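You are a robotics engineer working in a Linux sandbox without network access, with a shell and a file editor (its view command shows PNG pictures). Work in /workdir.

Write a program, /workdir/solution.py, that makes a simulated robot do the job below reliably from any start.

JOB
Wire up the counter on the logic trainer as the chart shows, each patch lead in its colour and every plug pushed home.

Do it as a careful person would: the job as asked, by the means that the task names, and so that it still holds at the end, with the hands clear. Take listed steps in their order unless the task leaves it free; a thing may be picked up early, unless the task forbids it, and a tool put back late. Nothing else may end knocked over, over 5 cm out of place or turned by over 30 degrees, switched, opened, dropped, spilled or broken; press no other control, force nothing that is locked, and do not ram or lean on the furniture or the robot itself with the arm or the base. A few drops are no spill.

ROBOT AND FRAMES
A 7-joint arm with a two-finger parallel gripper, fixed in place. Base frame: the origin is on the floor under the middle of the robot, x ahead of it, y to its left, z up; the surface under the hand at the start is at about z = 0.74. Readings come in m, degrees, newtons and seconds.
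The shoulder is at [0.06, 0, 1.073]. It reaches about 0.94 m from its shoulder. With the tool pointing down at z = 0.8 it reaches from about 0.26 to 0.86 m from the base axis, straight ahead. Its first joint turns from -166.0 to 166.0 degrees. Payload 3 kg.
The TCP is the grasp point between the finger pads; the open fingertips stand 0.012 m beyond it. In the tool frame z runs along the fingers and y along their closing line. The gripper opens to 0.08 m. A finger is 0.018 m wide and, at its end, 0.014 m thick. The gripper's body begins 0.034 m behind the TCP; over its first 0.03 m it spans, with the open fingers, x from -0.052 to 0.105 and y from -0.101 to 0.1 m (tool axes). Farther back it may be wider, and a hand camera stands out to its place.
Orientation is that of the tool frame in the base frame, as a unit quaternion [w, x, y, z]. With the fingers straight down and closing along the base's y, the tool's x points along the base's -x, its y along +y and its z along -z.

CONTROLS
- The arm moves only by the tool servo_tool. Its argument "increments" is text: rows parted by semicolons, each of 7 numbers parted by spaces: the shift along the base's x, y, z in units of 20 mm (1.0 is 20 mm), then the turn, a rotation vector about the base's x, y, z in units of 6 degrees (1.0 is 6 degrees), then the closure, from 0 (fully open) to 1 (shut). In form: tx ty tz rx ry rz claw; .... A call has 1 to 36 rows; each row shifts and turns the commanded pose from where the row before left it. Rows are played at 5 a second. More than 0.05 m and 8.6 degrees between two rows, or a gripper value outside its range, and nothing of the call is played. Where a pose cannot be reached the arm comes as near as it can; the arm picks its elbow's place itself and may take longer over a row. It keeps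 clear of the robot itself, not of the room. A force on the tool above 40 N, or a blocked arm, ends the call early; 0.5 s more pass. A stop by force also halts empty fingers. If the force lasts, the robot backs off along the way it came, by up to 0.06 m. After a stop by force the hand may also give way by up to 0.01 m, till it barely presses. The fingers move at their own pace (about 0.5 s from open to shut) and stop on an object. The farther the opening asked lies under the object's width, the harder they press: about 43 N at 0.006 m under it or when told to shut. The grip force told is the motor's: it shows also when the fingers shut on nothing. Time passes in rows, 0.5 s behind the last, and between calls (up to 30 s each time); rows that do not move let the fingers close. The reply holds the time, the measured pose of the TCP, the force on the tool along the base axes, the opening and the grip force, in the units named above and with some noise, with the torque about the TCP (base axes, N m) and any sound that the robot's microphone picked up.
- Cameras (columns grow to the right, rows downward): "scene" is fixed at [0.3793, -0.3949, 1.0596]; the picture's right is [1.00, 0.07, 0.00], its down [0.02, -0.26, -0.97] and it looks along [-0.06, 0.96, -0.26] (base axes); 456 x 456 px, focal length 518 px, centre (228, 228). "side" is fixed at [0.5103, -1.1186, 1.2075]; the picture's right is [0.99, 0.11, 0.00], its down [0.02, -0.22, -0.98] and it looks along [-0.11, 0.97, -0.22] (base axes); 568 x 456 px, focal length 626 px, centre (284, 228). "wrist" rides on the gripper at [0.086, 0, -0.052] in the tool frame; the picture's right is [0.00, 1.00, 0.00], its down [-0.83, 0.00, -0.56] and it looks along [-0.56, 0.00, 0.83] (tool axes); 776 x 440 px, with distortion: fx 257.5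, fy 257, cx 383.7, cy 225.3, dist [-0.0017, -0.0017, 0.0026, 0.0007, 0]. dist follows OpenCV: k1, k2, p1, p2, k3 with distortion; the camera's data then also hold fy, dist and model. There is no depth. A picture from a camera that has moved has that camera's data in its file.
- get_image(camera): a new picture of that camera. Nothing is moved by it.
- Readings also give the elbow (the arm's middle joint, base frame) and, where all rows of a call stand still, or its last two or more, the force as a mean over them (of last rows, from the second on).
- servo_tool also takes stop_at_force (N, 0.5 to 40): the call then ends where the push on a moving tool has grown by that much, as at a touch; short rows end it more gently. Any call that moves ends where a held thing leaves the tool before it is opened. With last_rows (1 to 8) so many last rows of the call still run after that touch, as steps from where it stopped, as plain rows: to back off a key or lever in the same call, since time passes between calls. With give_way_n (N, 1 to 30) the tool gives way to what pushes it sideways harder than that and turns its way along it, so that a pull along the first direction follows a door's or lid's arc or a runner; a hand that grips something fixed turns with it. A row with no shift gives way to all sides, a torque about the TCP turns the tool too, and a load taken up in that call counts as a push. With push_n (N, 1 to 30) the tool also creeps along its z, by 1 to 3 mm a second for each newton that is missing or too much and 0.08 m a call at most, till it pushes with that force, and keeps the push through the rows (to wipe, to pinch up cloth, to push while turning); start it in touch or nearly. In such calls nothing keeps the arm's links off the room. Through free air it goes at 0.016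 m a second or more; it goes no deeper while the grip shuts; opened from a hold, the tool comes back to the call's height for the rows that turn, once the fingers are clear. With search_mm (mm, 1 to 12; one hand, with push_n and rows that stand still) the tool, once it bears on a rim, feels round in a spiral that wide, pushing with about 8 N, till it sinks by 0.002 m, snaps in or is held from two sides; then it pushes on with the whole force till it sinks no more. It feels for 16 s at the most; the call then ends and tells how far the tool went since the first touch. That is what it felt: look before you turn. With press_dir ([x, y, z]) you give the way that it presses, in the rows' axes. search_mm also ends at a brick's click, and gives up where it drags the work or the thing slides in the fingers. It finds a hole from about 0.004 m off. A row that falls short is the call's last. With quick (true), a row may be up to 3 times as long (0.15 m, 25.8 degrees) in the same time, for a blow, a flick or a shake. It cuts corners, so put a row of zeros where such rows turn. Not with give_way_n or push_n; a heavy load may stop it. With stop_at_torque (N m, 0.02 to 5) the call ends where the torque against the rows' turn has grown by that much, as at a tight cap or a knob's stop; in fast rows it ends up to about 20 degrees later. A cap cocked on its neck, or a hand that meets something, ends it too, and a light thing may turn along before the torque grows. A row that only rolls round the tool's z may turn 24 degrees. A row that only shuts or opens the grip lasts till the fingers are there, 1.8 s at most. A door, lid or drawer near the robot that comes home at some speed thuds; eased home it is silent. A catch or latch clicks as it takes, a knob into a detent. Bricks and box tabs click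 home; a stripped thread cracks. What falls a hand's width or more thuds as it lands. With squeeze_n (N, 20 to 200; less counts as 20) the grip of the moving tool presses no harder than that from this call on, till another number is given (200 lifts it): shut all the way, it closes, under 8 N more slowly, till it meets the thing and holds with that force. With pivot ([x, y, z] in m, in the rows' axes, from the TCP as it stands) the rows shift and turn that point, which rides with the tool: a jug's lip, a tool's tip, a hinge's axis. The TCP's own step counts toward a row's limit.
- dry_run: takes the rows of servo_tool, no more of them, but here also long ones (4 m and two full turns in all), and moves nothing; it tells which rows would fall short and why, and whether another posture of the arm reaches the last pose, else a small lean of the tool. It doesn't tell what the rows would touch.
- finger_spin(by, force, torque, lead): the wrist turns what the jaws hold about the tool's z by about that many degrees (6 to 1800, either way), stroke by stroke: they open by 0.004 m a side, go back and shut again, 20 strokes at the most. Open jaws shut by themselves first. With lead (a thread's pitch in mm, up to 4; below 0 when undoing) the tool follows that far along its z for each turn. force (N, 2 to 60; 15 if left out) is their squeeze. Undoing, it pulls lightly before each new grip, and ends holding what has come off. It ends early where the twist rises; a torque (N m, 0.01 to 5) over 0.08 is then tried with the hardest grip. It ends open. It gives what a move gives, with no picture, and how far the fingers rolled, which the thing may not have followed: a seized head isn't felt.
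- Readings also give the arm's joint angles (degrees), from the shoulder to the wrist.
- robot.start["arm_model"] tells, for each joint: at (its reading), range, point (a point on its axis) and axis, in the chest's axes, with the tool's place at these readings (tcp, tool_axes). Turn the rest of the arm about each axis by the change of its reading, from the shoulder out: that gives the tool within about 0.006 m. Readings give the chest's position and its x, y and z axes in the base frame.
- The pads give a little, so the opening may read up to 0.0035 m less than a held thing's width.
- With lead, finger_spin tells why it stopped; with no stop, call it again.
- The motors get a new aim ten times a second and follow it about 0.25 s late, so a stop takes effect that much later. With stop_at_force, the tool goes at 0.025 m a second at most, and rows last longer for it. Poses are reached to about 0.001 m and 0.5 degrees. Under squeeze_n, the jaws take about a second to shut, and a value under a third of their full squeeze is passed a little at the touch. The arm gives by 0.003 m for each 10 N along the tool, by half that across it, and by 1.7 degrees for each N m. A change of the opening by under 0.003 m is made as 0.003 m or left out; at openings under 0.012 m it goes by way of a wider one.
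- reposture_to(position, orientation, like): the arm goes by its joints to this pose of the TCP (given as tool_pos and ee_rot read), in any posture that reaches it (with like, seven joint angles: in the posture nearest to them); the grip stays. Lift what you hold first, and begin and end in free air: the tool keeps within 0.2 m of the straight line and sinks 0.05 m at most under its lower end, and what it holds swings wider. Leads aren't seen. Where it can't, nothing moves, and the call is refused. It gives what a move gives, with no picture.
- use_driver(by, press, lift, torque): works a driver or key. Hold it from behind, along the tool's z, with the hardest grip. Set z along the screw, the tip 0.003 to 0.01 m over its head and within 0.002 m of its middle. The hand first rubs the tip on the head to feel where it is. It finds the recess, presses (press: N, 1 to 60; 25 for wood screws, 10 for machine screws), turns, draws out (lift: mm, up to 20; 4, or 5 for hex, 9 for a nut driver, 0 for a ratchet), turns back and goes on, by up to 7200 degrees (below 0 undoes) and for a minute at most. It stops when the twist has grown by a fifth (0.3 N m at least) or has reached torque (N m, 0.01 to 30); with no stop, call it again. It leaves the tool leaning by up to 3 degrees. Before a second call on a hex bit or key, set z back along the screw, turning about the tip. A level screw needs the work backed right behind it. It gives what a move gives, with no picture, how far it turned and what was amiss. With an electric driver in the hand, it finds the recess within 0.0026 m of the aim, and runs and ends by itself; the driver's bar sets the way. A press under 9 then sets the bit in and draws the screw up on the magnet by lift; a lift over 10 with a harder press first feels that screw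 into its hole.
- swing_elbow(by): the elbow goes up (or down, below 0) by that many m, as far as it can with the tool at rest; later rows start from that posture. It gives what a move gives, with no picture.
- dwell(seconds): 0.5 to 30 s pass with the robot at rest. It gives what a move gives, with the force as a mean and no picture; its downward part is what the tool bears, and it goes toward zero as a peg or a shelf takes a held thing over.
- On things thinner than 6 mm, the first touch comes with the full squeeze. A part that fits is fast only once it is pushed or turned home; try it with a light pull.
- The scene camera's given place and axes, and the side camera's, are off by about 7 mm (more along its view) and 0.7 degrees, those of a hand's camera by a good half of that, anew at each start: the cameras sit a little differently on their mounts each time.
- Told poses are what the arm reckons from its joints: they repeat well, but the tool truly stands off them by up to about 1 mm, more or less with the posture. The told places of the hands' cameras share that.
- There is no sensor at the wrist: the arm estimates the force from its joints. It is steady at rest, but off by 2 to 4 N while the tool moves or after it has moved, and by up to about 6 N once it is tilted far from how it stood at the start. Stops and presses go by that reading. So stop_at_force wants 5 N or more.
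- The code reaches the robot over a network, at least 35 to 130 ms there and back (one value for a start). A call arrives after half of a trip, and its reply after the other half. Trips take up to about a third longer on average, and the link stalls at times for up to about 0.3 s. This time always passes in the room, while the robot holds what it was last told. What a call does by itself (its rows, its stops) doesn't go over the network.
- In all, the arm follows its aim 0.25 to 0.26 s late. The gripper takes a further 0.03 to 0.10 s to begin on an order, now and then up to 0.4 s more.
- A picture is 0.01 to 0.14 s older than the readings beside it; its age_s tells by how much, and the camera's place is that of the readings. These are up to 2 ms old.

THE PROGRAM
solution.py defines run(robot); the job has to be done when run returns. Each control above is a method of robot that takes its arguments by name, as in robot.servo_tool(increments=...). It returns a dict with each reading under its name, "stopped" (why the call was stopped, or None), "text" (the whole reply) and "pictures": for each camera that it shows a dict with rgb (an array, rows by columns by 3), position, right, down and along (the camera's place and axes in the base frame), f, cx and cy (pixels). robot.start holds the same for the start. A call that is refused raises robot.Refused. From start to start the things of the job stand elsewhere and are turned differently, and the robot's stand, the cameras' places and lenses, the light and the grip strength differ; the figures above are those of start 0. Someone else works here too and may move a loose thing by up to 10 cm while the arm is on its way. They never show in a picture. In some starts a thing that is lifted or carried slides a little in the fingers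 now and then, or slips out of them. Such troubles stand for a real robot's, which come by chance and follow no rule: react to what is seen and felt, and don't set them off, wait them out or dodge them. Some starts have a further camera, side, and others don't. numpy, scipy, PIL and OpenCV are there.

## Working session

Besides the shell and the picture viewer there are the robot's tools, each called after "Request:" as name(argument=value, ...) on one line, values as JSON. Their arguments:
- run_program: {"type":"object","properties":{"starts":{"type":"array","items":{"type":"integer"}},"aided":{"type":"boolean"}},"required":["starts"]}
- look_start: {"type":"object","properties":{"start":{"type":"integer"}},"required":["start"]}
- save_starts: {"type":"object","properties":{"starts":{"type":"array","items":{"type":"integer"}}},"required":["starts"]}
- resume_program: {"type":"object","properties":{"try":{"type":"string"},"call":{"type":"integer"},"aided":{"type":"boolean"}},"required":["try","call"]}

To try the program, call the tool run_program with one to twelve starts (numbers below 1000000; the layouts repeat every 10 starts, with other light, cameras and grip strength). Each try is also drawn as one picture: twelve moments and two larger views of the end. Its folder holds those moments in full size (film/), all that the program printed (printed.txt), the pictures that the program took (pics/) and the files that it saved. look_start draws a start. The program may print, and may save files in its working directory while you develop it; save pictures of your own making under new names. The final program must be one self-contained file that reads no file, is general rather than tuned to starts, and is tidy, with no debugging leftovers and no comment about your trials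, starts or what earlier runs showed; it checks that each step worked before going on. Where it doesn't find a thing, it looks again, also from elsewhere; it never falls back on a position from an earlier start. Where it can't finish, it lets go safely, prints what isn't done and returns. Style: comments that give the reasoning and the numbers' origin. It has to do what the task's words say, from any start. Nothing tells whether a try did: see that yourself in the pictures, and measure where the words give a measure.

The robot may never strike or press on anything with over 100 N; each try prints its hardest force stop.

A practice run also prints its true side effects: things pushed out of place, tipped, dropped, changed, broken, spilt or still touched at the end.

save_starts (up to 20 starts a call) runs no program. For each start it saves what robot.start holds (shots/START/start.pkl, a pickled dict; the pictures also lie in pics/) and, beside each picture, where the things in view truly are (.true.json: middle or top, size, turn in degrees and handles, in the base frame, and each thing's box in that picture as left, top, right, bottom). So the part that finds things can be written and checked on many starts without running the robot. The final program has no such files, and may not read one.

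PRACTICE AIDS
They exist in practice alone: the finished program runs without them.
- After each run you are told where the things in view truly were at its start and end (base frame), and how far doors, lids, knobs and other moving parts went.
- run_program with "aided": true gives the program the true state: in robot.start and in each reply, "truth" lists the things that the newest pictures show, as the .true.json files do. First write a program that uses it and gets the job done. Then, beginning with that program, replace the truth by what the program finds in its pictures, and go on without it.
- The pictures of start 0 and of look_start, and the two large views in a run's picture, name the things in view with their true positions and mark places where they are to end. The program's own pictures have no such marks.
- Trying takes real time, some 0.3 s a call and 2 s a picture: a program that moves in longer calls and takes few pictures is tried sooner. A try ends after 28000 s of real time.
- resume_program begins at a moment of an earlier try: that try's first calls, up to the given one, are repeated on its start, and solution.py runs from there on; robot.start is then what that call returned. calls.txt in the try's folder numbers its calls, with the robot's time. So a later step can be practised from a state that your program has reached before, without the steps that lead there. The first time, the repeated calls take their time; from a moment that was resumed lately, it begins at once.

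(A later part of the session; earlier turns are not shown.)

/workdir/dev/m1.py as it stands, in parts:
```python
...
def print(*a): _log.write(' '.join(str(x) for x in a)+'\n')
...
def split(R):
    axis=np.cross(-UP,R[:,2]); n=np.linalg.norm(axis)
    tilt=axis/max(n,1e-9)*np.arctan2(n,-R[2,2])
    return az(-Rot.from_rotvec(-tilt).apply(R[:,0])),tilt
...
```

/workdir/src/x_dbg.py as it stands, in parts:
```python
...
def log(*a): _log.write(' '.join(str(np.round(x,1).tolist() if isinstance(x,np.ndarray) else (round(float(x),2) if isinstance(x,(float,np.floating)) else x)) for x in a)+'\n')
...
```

View /workdir/view/m1.png

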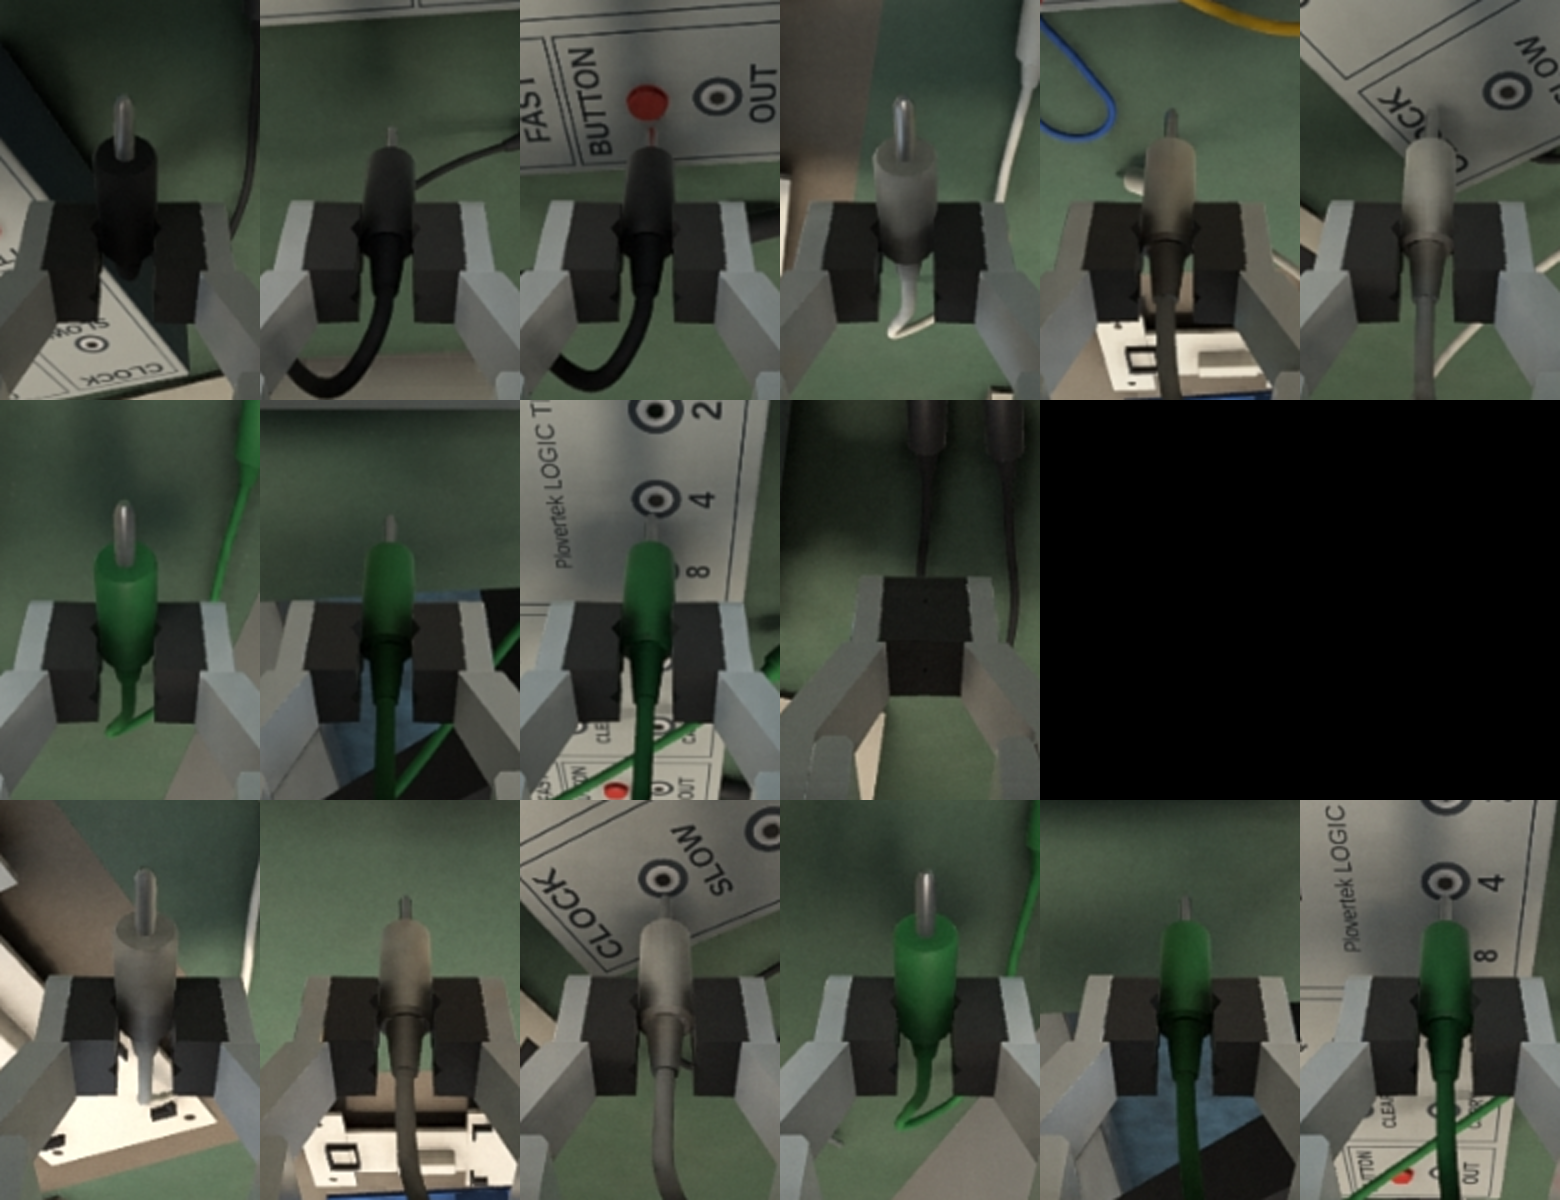

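```bash
cd /workdir; python3 - <<'E'
import re
for r in ['2','9']:
    on=False
    for l in open(f'runs/010_start{r}/log.txt'):
        if l.startswith('## tip est'): on=True
        if l.startswith('## up'): on=False; print()
        if on:
            l=re.sub(r" q \[.*?\] \d+s","",l); l=re.sub(r"'press_dir': \[0, 0, -1\]","",l)
            if l.startswith('##') and '|' in l:
                h,t=l.split('|'); ps=eval(t); l=h+str([p for p in ps if abs(p[0][1])<85 and p[0][2]>0])+'\n'
            if 'w 1[78]' not in l: print(l[:190].rstrip())
E
```

```text
## tip est [-0.9, 0.0, 45.9] true [-0.4, 0.3, 46.1] off [0.2, 0.5, 7.3]
  38 serv 53.5 [61.5, -55.5, 48.6] 0 0 F [-1.0, -2.4, 2.4] w 10.1
  39 serv 55.1 [61.9, -55.4, 41.6] 0 0 F [-1.0, -3.9, 6.7] w 10.1 {'stop_at_force': 8}
## in c [-2.4, 0.3, 20.4] beta 1.94 gam 0.1 [([59.6, -55.8, 21.2], -6, 88)]
  41 serv 57.7 [61.9, -55.0, 35.4] -1 1 F [-0.2, -3.5, 23.1] w 10.1 {'push_n': 22, 'give_way_n': 2, }
## pushed  c [-1.6, -0.2, 21.2] beta 2.25 gam -0.3 [([60.2, -55.0, 14.2], -7, 88)]
  42 serv 58.7 [62.0, -55.3, 36.5] -1 0 F [-2.7, 2.5, 1.5] w 10.5
  43 serv 59.6 [62.5, -56.5, 36.5] -1 1 F [-2.1, -0.8, 0.3] w 17.5
  44 serv 60.8 [61.4, -54.8, 22.7] 0 0 F [-1.1, 0.3, 2.0] w 17.5
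## open c [-0.5, 0.8, 6.5] beta 1.77 gam 0.38 [([61.0, -55.7, 16.2], -8, 88)]
  45 serv 61.8 [61.4, -55.5, 22.4] 0 0 F [-0.5, 0.4, 0.1] w 11.7
## regrip c [0.1, -0.6, 6.2] beta 1.66 gam 0.5 [([61.6, -54.9, 16.2], -10, 88)]
  47 serv 63.4 [60.6, -55.3, 16.4] 0 0 F [-0.3, -5.4, 17.9] w 11.7  {'heard': 'snap'}
## pushed2 snap c [0.3, 0.3, 6.2] beta 0.56 gam 0.39 [([61.0, -55.7, 10.2], -11, 89)]
  48 serv 64.2 [60.6, -55.3, 16.4] 0 0 F [-0.9, 1.1, 1.1] w 11.7
  50 serv 65.2 [60.4, -55.4, 16.9] 0 0 F [-2.0, 0.6, 2.5] w 17.5
  51 serv 66.4 [61.3, -55.0, 45.6] 0 0 F [0.0, -0.3, -0.1] w 17.5
  52 serv 68.1 [61.2, -55.6, 156.1] 0 0 F [-0.8, 0.4, -1.7] w 17.5

## tip est [-1.2, 0.0, 41.6] true [3.1, -0.0, 41.1] off [0.0, -4.4, 8.3]
  78 serv 102.7 [-14.0, -22.2, 43.6] -90 0 F [0.4, -2.0, 0.8] w 10.9
  79 serv 104.2 [-14.0, -22.0, 36.5] -90 0 F [0.6, -1.5, 2.7] w 10.9 {'stop_at_force': 8}
## in c [1.2, -0.4, 15.3] beta 4.83 gam 0.74 [([-13.6, -23.3, 21.2], -99, 85), ([61.0, -55.7, 10.2], 0, 90)]
  81 serv 105.3 [-14.0, -21.9, 35.6] -90 0 F [0.1, -0.7, 0.8] w 17.9
  82 serv 106.2 [-14.3, -21.1, 27.8] -90 0 F [-1.1, -0.5, 2.3] w 17.9
## open c [2.5, 2.2, 6.6] beta 7.4 gam 0.76 [([-16.5, -23.5, 21.2], -95, 83), ([61.0, -55.7, 10.2], 0, 90)]
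  83 serv 107.2 [-14.3, -21.1, 27.5] -90 0 F [-2.3, -1.3, 2.6] w 12.1
## regrip c [3.0, 0.0, 6.3] beta 6.47 gam -0.16 [([-14.3, -24.1, 21.2], -88, 84), ([61.0, -55.7, 10.2], 0, 90)]
  85 serv 109.0 [-14.4, -18.7, 18.1] -90 1 F [0.6, 1.2, 17.1] w 11.7
## pushed2  c [4.0, 0.0, 5.9] beta 2.61 gam -0.2 [([-14.4, -22.6, 12.2], -85, 88), ([61.0, -55.7, 10.2], 0, 90)]
  86 serv 109.8 [-14.3, -18.9, 18.1] -90 1 F [-0.3, 3.6, 3.1] w 11.7
  88 serv 112.2 [-14.4, -18.5, 18.7] -90 1 F [0.1, -0.7, 0.7] w 17.9
  89 serv 113.4 [-13.8, -22.1, 46.3] -90 1 F [2.3, -1.6, -1.6] w 17.9
  90 serv 115.1 [-13.9, -21.7, 156.4] -90 1 F [1.0, -0.2, -0.5] w 17.9

## tip est [-0.8, 0.0, 46.0] true [-0.7, 0.0, 46.0] off [0.0, -0.2, 8.2]
  124 serv 153.3 [90.5, -55.4, 48.1] 0 0 F [-0.5, -1.5, 1.2] w 10.1
  125 serv 154.9 [90.7, -55.0, 40.9] 0 0 F [-1.6, -3.2, 0.8] w 10.1 {'stop_at_force': 8}
## in c [-0.7, 0.1, 20.7] beta 1.0 gam -0.16 [([90.0, -55.2, 20.2], -6, 89)]
  127 serv 157.5 [90.6, -55.4, 31.2] 0 1 F [-2.1, -2.5, 22.1] w 10.1 {'push_n': 22, 'give_way_n': 2, } {'heard': 'snap'}
## pushed snap c [-0.1, -0.1, 21.0] beta 1.38 gam 0.24 [([90.0, -55.2, 10.2], 0, 90)]
  128 serv 158.5 [90.7, -55.9, 31.3] 0 1 F [-2.2, 3.5, 1.7] w 10.1
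  130 serv 159.9 [90.9, -55.7, 31.3] 0 1 F [0.2, -0.3, 0.5] w 18.3
  131 serv 161.1 [91.7, -58.8, 60.2] 0 1 F [1.8, -2.9, -1.7] w 18.3
  132 serv 162.9 [91.6, -58.9, 169.6] 0 1 F [1.5, -2.1, -1.9] w 18.3

## tip est [0.6, 0.0, 43.6] true [33.7, 1.6, 17.8] off [-1.5, -32.8, 34.5]
  158 serv 197.9 [-12.9, 12.6, 45.8] -90 0 F [-0.3, 0.6, 2.3] w 10.5
  159 serv 199.4 [-14.5, 12.9, 39.1] -90 0 F [1.1, -1.0, 3.5] w 10.5 {'stop_at_force': 8}
## in c [10.1, 0.7, 8.8] beta 67.21 gam 4.34 [([-15.3, 2.8, 30.2], -95, 23), ([90.0, -55.2, 10.2], 0, 90)]
  161 serv 200.8 [-15.0, 12.5, 37.6] -90 0 F [-0.6, -1.5, -0.4] w 17.5
  162 serv 201.8 [-14.2, 12.1, 27.3] -90 0 F [-0.6, -0.8, 1.3] w 17.5
## open c [-36.5, -112.7, 22.0] beta 90.27 gam 7.77 [([98.5, 48.5, 5.2], -98, 0), ([90.0, -55.2, 10.2], 0, 90)]
  163 serv 202.7 [-14.1, 12.2, 27.5] -90 0 F [-0.3, -0.4, 0.1] w 2.7
## regrip c [-34.7, -108.3, 23.1] beta 90.18 gam 11.77 [([94.4, 46.7, 5.2], -102, 0), ([90.0, -55.2, 10.2], 0, 90)]
  165 serv 204.8 [-14.6, 12.2, 13.1] -90 0 F [-0.1, -6.4, 10.3] w 2.7
## pushed2  c [-31.6, -114.1, 8.7] beta 90.33 gam 13.77 [([99.6, 43.6, 5.2], -104, 0), ([90.0, -55.2, 10.2], 0, 90)]
  166 serv 205.5 [-13.9, 12.3, 14.3] -90 0 F [0.0, -3.3, 2.9] w 2.7
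  168 serv 206.6 [-14.0, 12.1, 12.9] -90 0 F [1.0, -1.4, 0.3] w 17.5
  169 serv 207.9 [-14.1, 12.0, 43.1] -90 0 F [0.4, -2.8, -2.5] w 17.5
  170 serv 209.7 [-14.1, 11.7, 152.8] -90 0 F [1.3, -1.5, -1.7] w 17.5

## tip est [-0.9, 0.0, 46.5] true [-1.0, 0.5, 46.6] off [-0.1, -0.5, 7.2]
  200 serv 243.0 [120.1, -55.3, 49.1] 0 0 F [0.1, -0.6, 0.8] w 10.5
  201 serv 244.7 [119.6, -54.7, 41.5] 0 1 F [2.2, -3.4, 3.4] w 10.5 {'stop_at_force': 8}
## in c [-1.1, 0.5, 21.3] beta 1.94 gam -0.32 [([118.5, -55.5, 20.2], -9, 88)]
  203 serv 246.1 [119.6, -54.9, 41.6] 0 1 F [0.7, -0.4, 1.6] w 17.5
  204 serv 247.3 [119.0, -54.7, 26.6] 0 1 F [-0.7, -1.2, 3.7] w 17.5
## open c [1.7, 1.3, 6.4] beta 3.97 gam 1.32 [([120.6, -56.0, 20.2], -10, 86)]
  205 serv 248.3 [118.9, -55.4, 26.1] 0 0 F [-0.4, -4.5, 4.7] w 11.7
## regrip c [1.7, 0.6, 5.9] beta 3.86 gam 1.18 [([120.6, -56.0, 20.2], -11, 86)]
  207 serv 250.5 [117.0, -55.6, 14.0] 0 1 F [-4.7, -9.6, 18.4] w 11.7  {'heard': 'snap'}
## pushed2 snap c [2.8, -0.2, 3.8] beta 1.84 gam 0.95 [([119.9, -55.4, 10.2], -11, 88)]
  208 serv 251.2 [117.1, -55.5, 14.0] 0 1 F [-4.4, -2.8, 0.7] w 11.7
  210 serv 252.3 [118.3, -54.9, 15.8] 0 1 F [-3.1, -1.7, 2.2] w 17.5
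  211 serv 253.5 [118.6, -55.6, 44.4] 0 0 F [-0.8, -1.7, -0.1] w 17.5
  212 serv 255.2 [119.1, -55.1, 154.6] 0 0 F [-0.6, -2.0, -0.4] w 17.5

## tip est [-0.9, 0.0, 46.4] true [-0.5, -0.4, 45.4] off [0.5, -0.3, 8.3]
  255 serv 301.8 [-110.9, -54.6, 48.0] 0 0 F [0.1, -2.0, 0.0] w 10.5
  256 serv 303.0 [-110.8, -54.4, 47.9] 0 0 F [-0.1, -2.5, 0.2] w 10.5 {'stop_at_force': 8} {'stopped': "stopped in row 3: the force on the tool changed by as much as was asked; the commanded
## in c [-2.3, 0.5, 20.7] beta 4.71 gam -0.78 [([-113.0, -54.9, 27.2], 10, 85)]
  258 serv 320.1 [-108.0, -63.0, 42.8] 0 0 F [3.2, 3.3, 8.6] w 10.9 {'push_n': 10, 'search_mm': 4, } {'the tool went since the first touch': '[-0.005, -0.0075, -0.0052]'}
## searched c [-5.0, -0.4, 19.6] beta 16.85 gam -3.62 [([-113.0, -62.7, 23.2], 12, 73)]
  259 serv 322.6 [-100.7, -62.2, 37.9] 0 1 F [8.3, -0.2, 19.3] w 10.9 {'push_n': 22, 'give_way_n': 2, }
## pushed  c [-6.7, -0.3, 16.7] beta 30.89 gam -5.5 [([-107.4, -62.2, 21.2], 10, 59)]
  260 serv 323.4 [-103.5, -65.1, 38.2] 1 1 F [1.5, 1.3, 3.6] w 10.9
  261 serv 324.3 [-103.7, -65.6, 37.7] 1 1 F [0.8, -0.5, 1.0] w 17.9
  262 serv 325.7 [-111.9, -54.5, 23.3] 0 0 F [1.1, -2.7, 0.5] w 17.9
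## open c [-30.3, 15.0, 17.2] beta 87.01 gam -2.17 [([-142.3, -69.6, 6.2], 2, 3)]
  263 serv 326.7 [-112.0, -55.0, 23.2] 0 0 F [0.1, -3.5, -0.3] w 0.0
## regrip c [-30.2, 14.7, 17.9] beta 89.93 gam -4.16 [([-142.3, -69.6, 5.2], 4, 0)]
  265 serv 328.3 [-112.4, -54.4, 14.6] 0 0 F [2.6, -5.4, 13.6] w 0.0
## pushed2  c [-28.0, 12.9, 6.3] beta 71.8 gam 7.5 [([-140.3, -67.3, 8.2], -8, 18)]
  266 serv 329.1 [-112.2, -54.3, 15.1] 0 0 F [0.4, -1.8, 3.3] w 0.0
  268 serv 330.1 [-111.5, -54.4, 15.0] 0 0 F [0.1, -1.5, 1.9] w 17.9
  269 serv 331.5 [-111.2, -55.0, 43.6] 0 0 F [1.5, -3.3, 0.5] w 17.9
  270 serv 333.2 [-111.6, -54.9, 153.6] 0 0 F [1.2, -1.7, -2.0] w 17.9

## tip est [-0.9, 0.0, 46.5] true [2.8, 0.2, 45.9] off [4.6, -2.0, 8.4]
  304 serv 374.3 [-111.6, 44.4, 48.5] -30 0 F [1.3, -2.3, 0.0] w 10.5
  305 serv 376.0 [-111.9, 44.9, 44.7] -30 0 F [0.5, -2.1, 0.9] w 10.5 {'stop_at_force': 8} {'stopped': "stopped in row 5: the force on the tool changed by as much as was asked; the commanded
## in c [0.1, 0.3, 20.5] beta 6.97 gam -0.91 [([-112.0, 44.6, 24.2], -24, 83)]
  307 serv 391.3 [-120.7, 46.6, 32.4] -29 1 F [0.7, -0.7, -2.2] w 10.5 {'push_n': 10, 'search_mm': 4, } {'stopped': 'stopped in row 3: it sank and bears again, or is held from two sides; the
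## searched c [8.0, -0.3, 16.3] beta 54.08 gam -5.38 [([-113.3, 43.1, 16.2], -22, 35)]
  308 serv 392.3 [-120.8, 46.7, 32.4] -29 1 F [0.9, -0.9, -2.2] w 17.5
  309 serv 393.5 [-112.0, 44.1, 17.4] -30 0 F [0.4, -1.9, -1.7] w 17.5
## open c [5.5, 1.6, 7.2] beta 62.75 gam 22.36 [([-108.0, 40.0, 10.2], -55, 25)]
  310 serv 394.4 [-112.1, 44.5, 17.6] -30 0 F [0.5, -2.2, -1.1] w 10.9
## regrip c [7.1, 0.1, 6.4] beta 63.32 gam 12.47 [([-106.0, 40.9, 11.2], -44, 26)]
  312 serv 395.7 [-112.9, 45.9, 15.0] -30 0 F [0.4, -3.2, 8.1] w 10.9
## pushed2  c [7.6, -0.3, 5.8] beta 68.37 gam 12.01 [([-106.1, 42.3, 9.2], -43, 21)]
  313 serv 396.4 [-112.9, 45.7, 15.1] -30 0 F [-0.2, 0.3, 3.3] w 10.9
  315 serv 397.9 [-112.9, 45.7, 15.0] -30 0 F [0.5, -0.7, -1.6] w 17.9
  316 serv 399.1 [-112.0, 44.3, 41.8] -30 0 F [0.0, -1.1, 1.6] w 17.9
  317 serv 400.8 [-111.3, 44.8, 151.4] -30 0 F [-0.2, -1.7, -0.6] w 17.9

## tip est [-0.5, 0.0, 45.6] true [0.5, -0.1, 45.2] off [1.8, -0.0, 8.3]
  38 serv 54.2 [61.3, -54.8, 47.4] 0 0 F [1.3, 0.9, 2.2] w 11.0
  39 serv 55.5 [61.1, -54.6, 41.3] 0 0 F [-1.7, 0.4, 4.2] w 11.0 {'stop_at_force': 8}
## in c [-0.8, -0.0, 20.0] beta 2.13 gam -0.57 [([60.3, -54.7, 21.3], 11, 88)]
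  41 serv 58.2 [61.8, -54.6, 30.7] -1 1 F [0.5, 1.4, 15.9] w 11.0 {'push_n': 22, 'give_way_n': 2, } {'heard': 'snap'}
## pushed snap c [-1.6, -0.0, 19.4] beta 0.84 gam -0.75 [([60.3, -54.7, 11.3], 10, 89)]
  42 serv 58.9 [62.0, -55.1, 30.8] -1 1 F [0.2, 7.1, -0.8] w 11.0
  44 serv 60.4 [62.0, -55.3, 30.9] -1 1 F [1.2, 1.3, 2.2] w 17.9
  45 serv 61.5 [61.8, -57.0, 61.8] 0 1 F [0.9, 0.5, -0.5] w 17.9
  46 serv 63.3 [61.8, -56.3, 171.5] 0 1 F [0.9, 0.4, -0.1] w 17.9

## tip est [0.4, 0.0, 41.4] true [4.5, 1.2, 38.6] off [-1.1, -4.0, 10.3]
  72 serv 98.2 [-14.1, -19.3, 43.5] -90 0 F [1.0, 1.1, 1.9] w 11.0
  73 serv 99.7 [-13.9, -20.4, 37.8] -90 0 F [1.9, 1.3, 4.7] w 11.0 {'stop_at_force': 8}
## in c [3.1, 0.2, 13.5] beta 2.54 gam 1.6 [([-14.1, -23.5, 24.3], -122, 87), ([61.0, -55.3, 11.3], 0, 90)]
  75 serv 100.7 [-13.7, -21.8, 35.6] -90 0 F [0.2, 0.6, 1.7] w 18.2
  76 serv 101.7 [-14.0, -20.2, 28.8] -90 0 F [0.6, 0.3, 2.7] w 18.2
## open c [5.3, -2.2, 6.5] beta 11.88 gam 1.69 [([-11.8, -25.4, 22.3], -98, 78), ([61.0, -55.3, 11.3], 0, 90)]
  77 serv 102.9 [-14.1, -20.4, 28.8] -90 0 F [0.4, -0.2, 1.7] w 11.0
## regrip c [4.5, -0.1, 6.5] beta 9.56 gam 2.93 [([-14.0, -24.9, 22.3], -107, 80), ([61.0, -55.3, 11.3], 0, 90)]
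  79 serv 104.9 [-14.6, -17.1, 20.2] -90 0 F [2.2, 2.6, 21.1] w 11.4
## pushed2  c [5.0, -0.4, 2.9] beta 4.21 gam 0.72 [([-14.2, -22.1, 17.3], -104, 86), ([61.0, -55.3, 11.3], 0, 90)]
  80 serv 105.8 [-14.6, -17.1, 20.2] -90 0 F [-0.5, 8.3, 4.3] w 11.4
  82 serv 107.3 [-14.1, -16.7, 21.2] -90 0 F [1.5, 0.3, 2.7] w 18.6
  83 serv 108.5 [-14.3, -21.2, 47.1] -90 0 F [0.3, 0.9, -0.1] w 18.6
  84 serv 110.2 [-14.1, -21.3, 156.9] -90 0 F [-0.2, 1.1, -0.5] w 18.6

## tip est [-0.6, 0.0, 45.3] true [0.1, -0.2, 44.2] off [1.3, -0.7, 9.3]
  118 serv 149.1 [90.7, -54.3, 47.8] 0 0 F [0.9, -0.1, 2.0] w 11.0
  119 serv 150.6 [90.2, -55.0, 40.8] 0 0 F [-1.5, 1.2, 4.6] w 11.0 {'stop_at_force': 8}
## in c [0.0, -0.1, 19.5] beta 0.36 gam -0.04 [([75.9, -29.9, 16.3], -17, 38), ([90.1, -55.0, 21.3], 0, 90)]
  121 serv 153.3 [90.3, -55.1, 30.7] 0 1 F [-0.2, 0.3, 21.1] w 11.0 {'push_n': 22, 'give_way_n': 2, } {'heard': 'snap'}
## pushed snap c [0.1, -0.1, 19.4] beta 0.71 gam 0.17 [([86.9, -26.1, 14.3], 5, 31), ([90.1, -55.0, 11.3], 0, 90)]
  122 serv 154.2 [90.3, -55.4, 30.7] 0 1 F [-0.7, 4.6, 1.8] w 11.0
  124 serv 155.7 [90.3, -55.5, 30.6] 0 1 F [-0.2, 1.0, 1.9] w 17.9
  125 serv 156.8 [90.6, -57.3, 59.8] -1 0 F [1.0, -0.3, -2.5] w 17.9
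  126 serv 158.6 [90.8, -57.2, 169.4] -1 0 F [-0.2, -0.4, 0.5] w 17.9

## tip est [-1.8, 0.0, 45.5] true [-0.3, 0.1, 46.0] off [1.4, -0.3, 8.3]
  160 serv 200.5 [120.9, -54.5, 47.0] 0 0 F [0.5, 0.1, 1.4] w 10.6
  161 serv 201.9 [121.1, -54.8, 41.3] 0 0 F [1.5, -1.0, 5.2] w 10.6 {'stop_at_force': 8}
## in c [-1.9, -0.3, 21.0] beta 2.1 gam -0.06 [([119.2, -54.6, 20.3], -7, 88)]
  163 serv 202.9 [121.0, -54.8, 40.5] 0 0 F [1.1, 0.4, 2.6] w 17.5
  164 serv 204.1 [117.9, -55.5, 28.0] 0 0 F [0.5, 1.1, 1.9] w 17.5
## open c [2.7, -1.0, 7.7] beta 4.75 gam 1.14 [([120.6, -54.5, 20.3], -11, 85)]
  165 serv 205.0 [118.0, -55.4, 27.8] 0 0 F [1.0, 1.0, 2.5] w 11.8
## regrip c [2.7, 0.5, 7.5] beta 4.74 gam 1.22 [([120.7, -55.9, 20.3], -12, 85)]
  167 serv 207.3 [117.0, -55.5, 16.1] 0 0 F [-0.1, 0.5, 3.4] w 11.8  {'stopped': 'stopped in row 7: the force on the tool passed its limit at 40 N (the readings are from after the stop); the
## pushed2 snap c [2.9, -0.2, 4.8] beta 0.61 gam 0.49 [([119.9, -55.2, 11.3], -11, 89)]
  168 serv 208.0 [117.0, -55.5, 16.1] 0 0 F [0.1, 1.0, -0.1] w 11.8
  170 serv 209.1 [116.6, -55.4, 17.6] 0 0 F [-0.2, 1.0, 1.6] w 17.9
  171 serv 210.2 [116.7, -55.6, 47.6] 0 0 F [0.6, 0.8, -0.8] w 17.9
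  172 serv 212.0 [116.8, -55.8, 156.8] 0 0 F [0.6, 1.0, 0.4] w 17.9

## tip est [0.6, 0.0, 40.9] true [3.8, 0.1, 40.1] off [0.3, -3.7, 9.3]
  198 serv 241.9 [-14.8, 45.8, 43.0] -90 0 F [1.0, 1.1, 1.6] w 11.0
  199 serv 243.4 [-14.0, 46.4, 36.4] -90 0 F [0.2, 1.4, 5.9] w 11.0 {'stop_at_force': 8}
## in c [2.4, -0.5, 15.1] beta 2.77 gam 0.41 [([-13.5, 44.0, 21.3], -101, 87), ([118.5, -55.3, 11.3], 0, 90)]
  201 serv 246.1 [-13.7, 47.8, 25.7] -90 1 F [1.6, -0.8, 20.0] w 11.0 {'push_n': 22, 'give_way_n': 2, } {'heard': 'snap'}
## pushed snap c [3.2, 0.4, 14.4] beta 1.04 gam -0.63 [([-14.3, 44.6, 11.3], -102, 89), ([118.5, -55.3, 11.3], 0, 90)]
  202 serv 247.0 [-13.6, 47.6, 25.8] -90 1 F [1.4, 3.9, 5.5] w 11.0
  204 serv 248.4 [-13.6, 47.5, 25.7] -90 1 F [0.9, 0.5, 1.8] w 18.2
  205 serv 249.6 [-13.2, 45.4, 53.9] -90 1 F [0.6, 1.3, -0.6] w 18.2
  206 serv 251.6 [-13.0, 45.2, 163.5] -90 1 F [-0.1, 1.6, 0.5] w 18.2

## tip est [0.4, 0.0, 45.3] true [0.8, 0.2, 44.8] off [0.4, -0.9, 9.3]
  249 serv 299.0 [-112.0, 46.3, 46.9] -30 0 F [0.7, -0.2, 1.1] w 11.0
  250 serv 300.3 [-112.3, 45.4, 41.7] -30 0 F [2.6, 1.6, 5.4] w 11.0 {'stop_at_force': 8}
## in c [-0.5, -0.6, 19.4] beta 0.75 gam 0.09 [([-112.4, 46.1, 22.3], -41, 89)]
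  252 serv 301.4 [-112.8, 44.5, 39.5] -30 0 F [1.6, 0.9, 1.6] w 18.2
  253 serv 302.3 [-111.7, 45.1, 28.5] -30 0 F [-0.7, 0.7, 1.5] w 18.2
## open c [-7.0, -1.5, 6.2] beta -2.22 gam 16.85 [([-117.0, 49.9, 22.3], -128, 73)]
  254 serv 303.3 [-111.8, 44.8, 28.5] -30 0 F [-0.4, 1.0, 1.3] w 11.0
## regrip c [-10.3, -0.4, 3.2] beta -4.3 gam 17.47 [([-120.6, 50.3, 25.3], -134, 72)]
  256 serv 305.3 [-116.9, 48.2, 16.1] -30 1 F [-7.4, 7.7, 11.0] w 11.0
## pushed2  c [-13.4, 0.4, 4.0] beta -34.83 gam 52.54 [([-128.7, 54.6, 12.3], -144, 30)]
  257 serv 306.1 [-116.3, 47.6, 17.0] -30 1 F [-7.3, 7.6, 4.7] w 11.0
  259 serv 307.5 [-116.3, 47.7, 17.0] -30 1 F [0.4, 0.5, 1.9] w 17.9
  260 serv 308.7 [-111.9, 44.8, 43.1] -30 0 F [0.9, 1.1, -1.3] w 17.9
  261 serv 310.5 [-111.7, 45.0, 152.2] -30 0 F [0.8, 0.8, 0.1] w 17.9

## tip est [-0.7, 0.0, 47.7] true [0.8, 1.1, -7.5] off [-0.3, -1.7, 63.2]
  287 serv 347.0 [-58.2, 44.6, 49.5] -90 0 F [-0.8, 1.1, 1.6] w 10.6
  288 serv 348.4 [-57.8, 43.8, 42.5] -90 0 F [-0.2, 1.0, 3.1] w 10.6 {'stop_at_force': 8}
## in c [-0.7, -0.2, 17.2] beta 177.23 gam 1.6 [([-57.6, 44.4, 25.3], -123, -87), ([-40.8, -18.0, 7.3], 106, 5)]
  290 serv 351.0 [-57.9, 47.0, 41.8] -90 0 F [1.8, 2.1, 20.8] w 10.6 {'push_n': 22, 'give_way_n': 2, }
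## pushed  c [0.6, 0.5, 16.5] beta 173.61 gam 4.59 [([-58.5, 46.5, 25.3], -123, -82), ([-41.5, -18.8, 7.3], 106, 5)]
  291 serv 352.0 [-57.9, 45.2, 42.0] -90 0 F [-0.9, 3.1, 6.0] w 10.6
  292 serv 353.4 [-57.9, 45.1, 41.9] -90 0 F [-0.4, 0.3, -0.1] w 17.9
  293 serv 354.5 [-56.3, 44.8, 25.5] -90 0 F [0.9, 0.9, 5.2] w 17.9
## open c [-16.0, -15.0, 16.3] beta 108.29 gam 27.58 [([-41.2, 60.7, 9.3], -119, -16), ([-43.3, -14.7, 6.3], 90, 0)]
  294 serv 355.5 [-56.7, 43.7, 25.4] -90 0 F [1.6, 1.1, 5.3] w 0.0
## regrip c [-16.8, -12.5, 14.2] beta 113.75 gam 20.04 [([-44.1, 60.5, 11.3], -112, -22), ([-44.0, -14.0, 6.3], 90, 0)]
  296 serv 357.3 [-57.4, 50.3, 24.1] -90 1 F [3.4, 3.6, 31.2] w 0.0
## pushed2  c [-14.9, -13.5, 18.2] beta 91.53 gam 38.77 [([-43.8, 65.5, 6.3], -129, 0), ([-45.9, -8.5, 8.3], 105, 15)]
  297 serv 358.3 [-56.1, 48.0, 24.5] -90 1 F [3.2, 5.5, 15.1] w 0.0
  299 serv 360.3 [-56.1, 48.0, 25.1] -90 1 F [-0.5, 0.7, 1.0] w 17.9
  300 serv 361.4 [-58.2, 43.9, 46.4] -90 0 F [-0.4, -0.0, -1.1] w 17.9
  301 serv 363.2 [-57.8, 43.4, 156.2] -90 0 F [0.3, 0.5, 0.3] w 17.9
```

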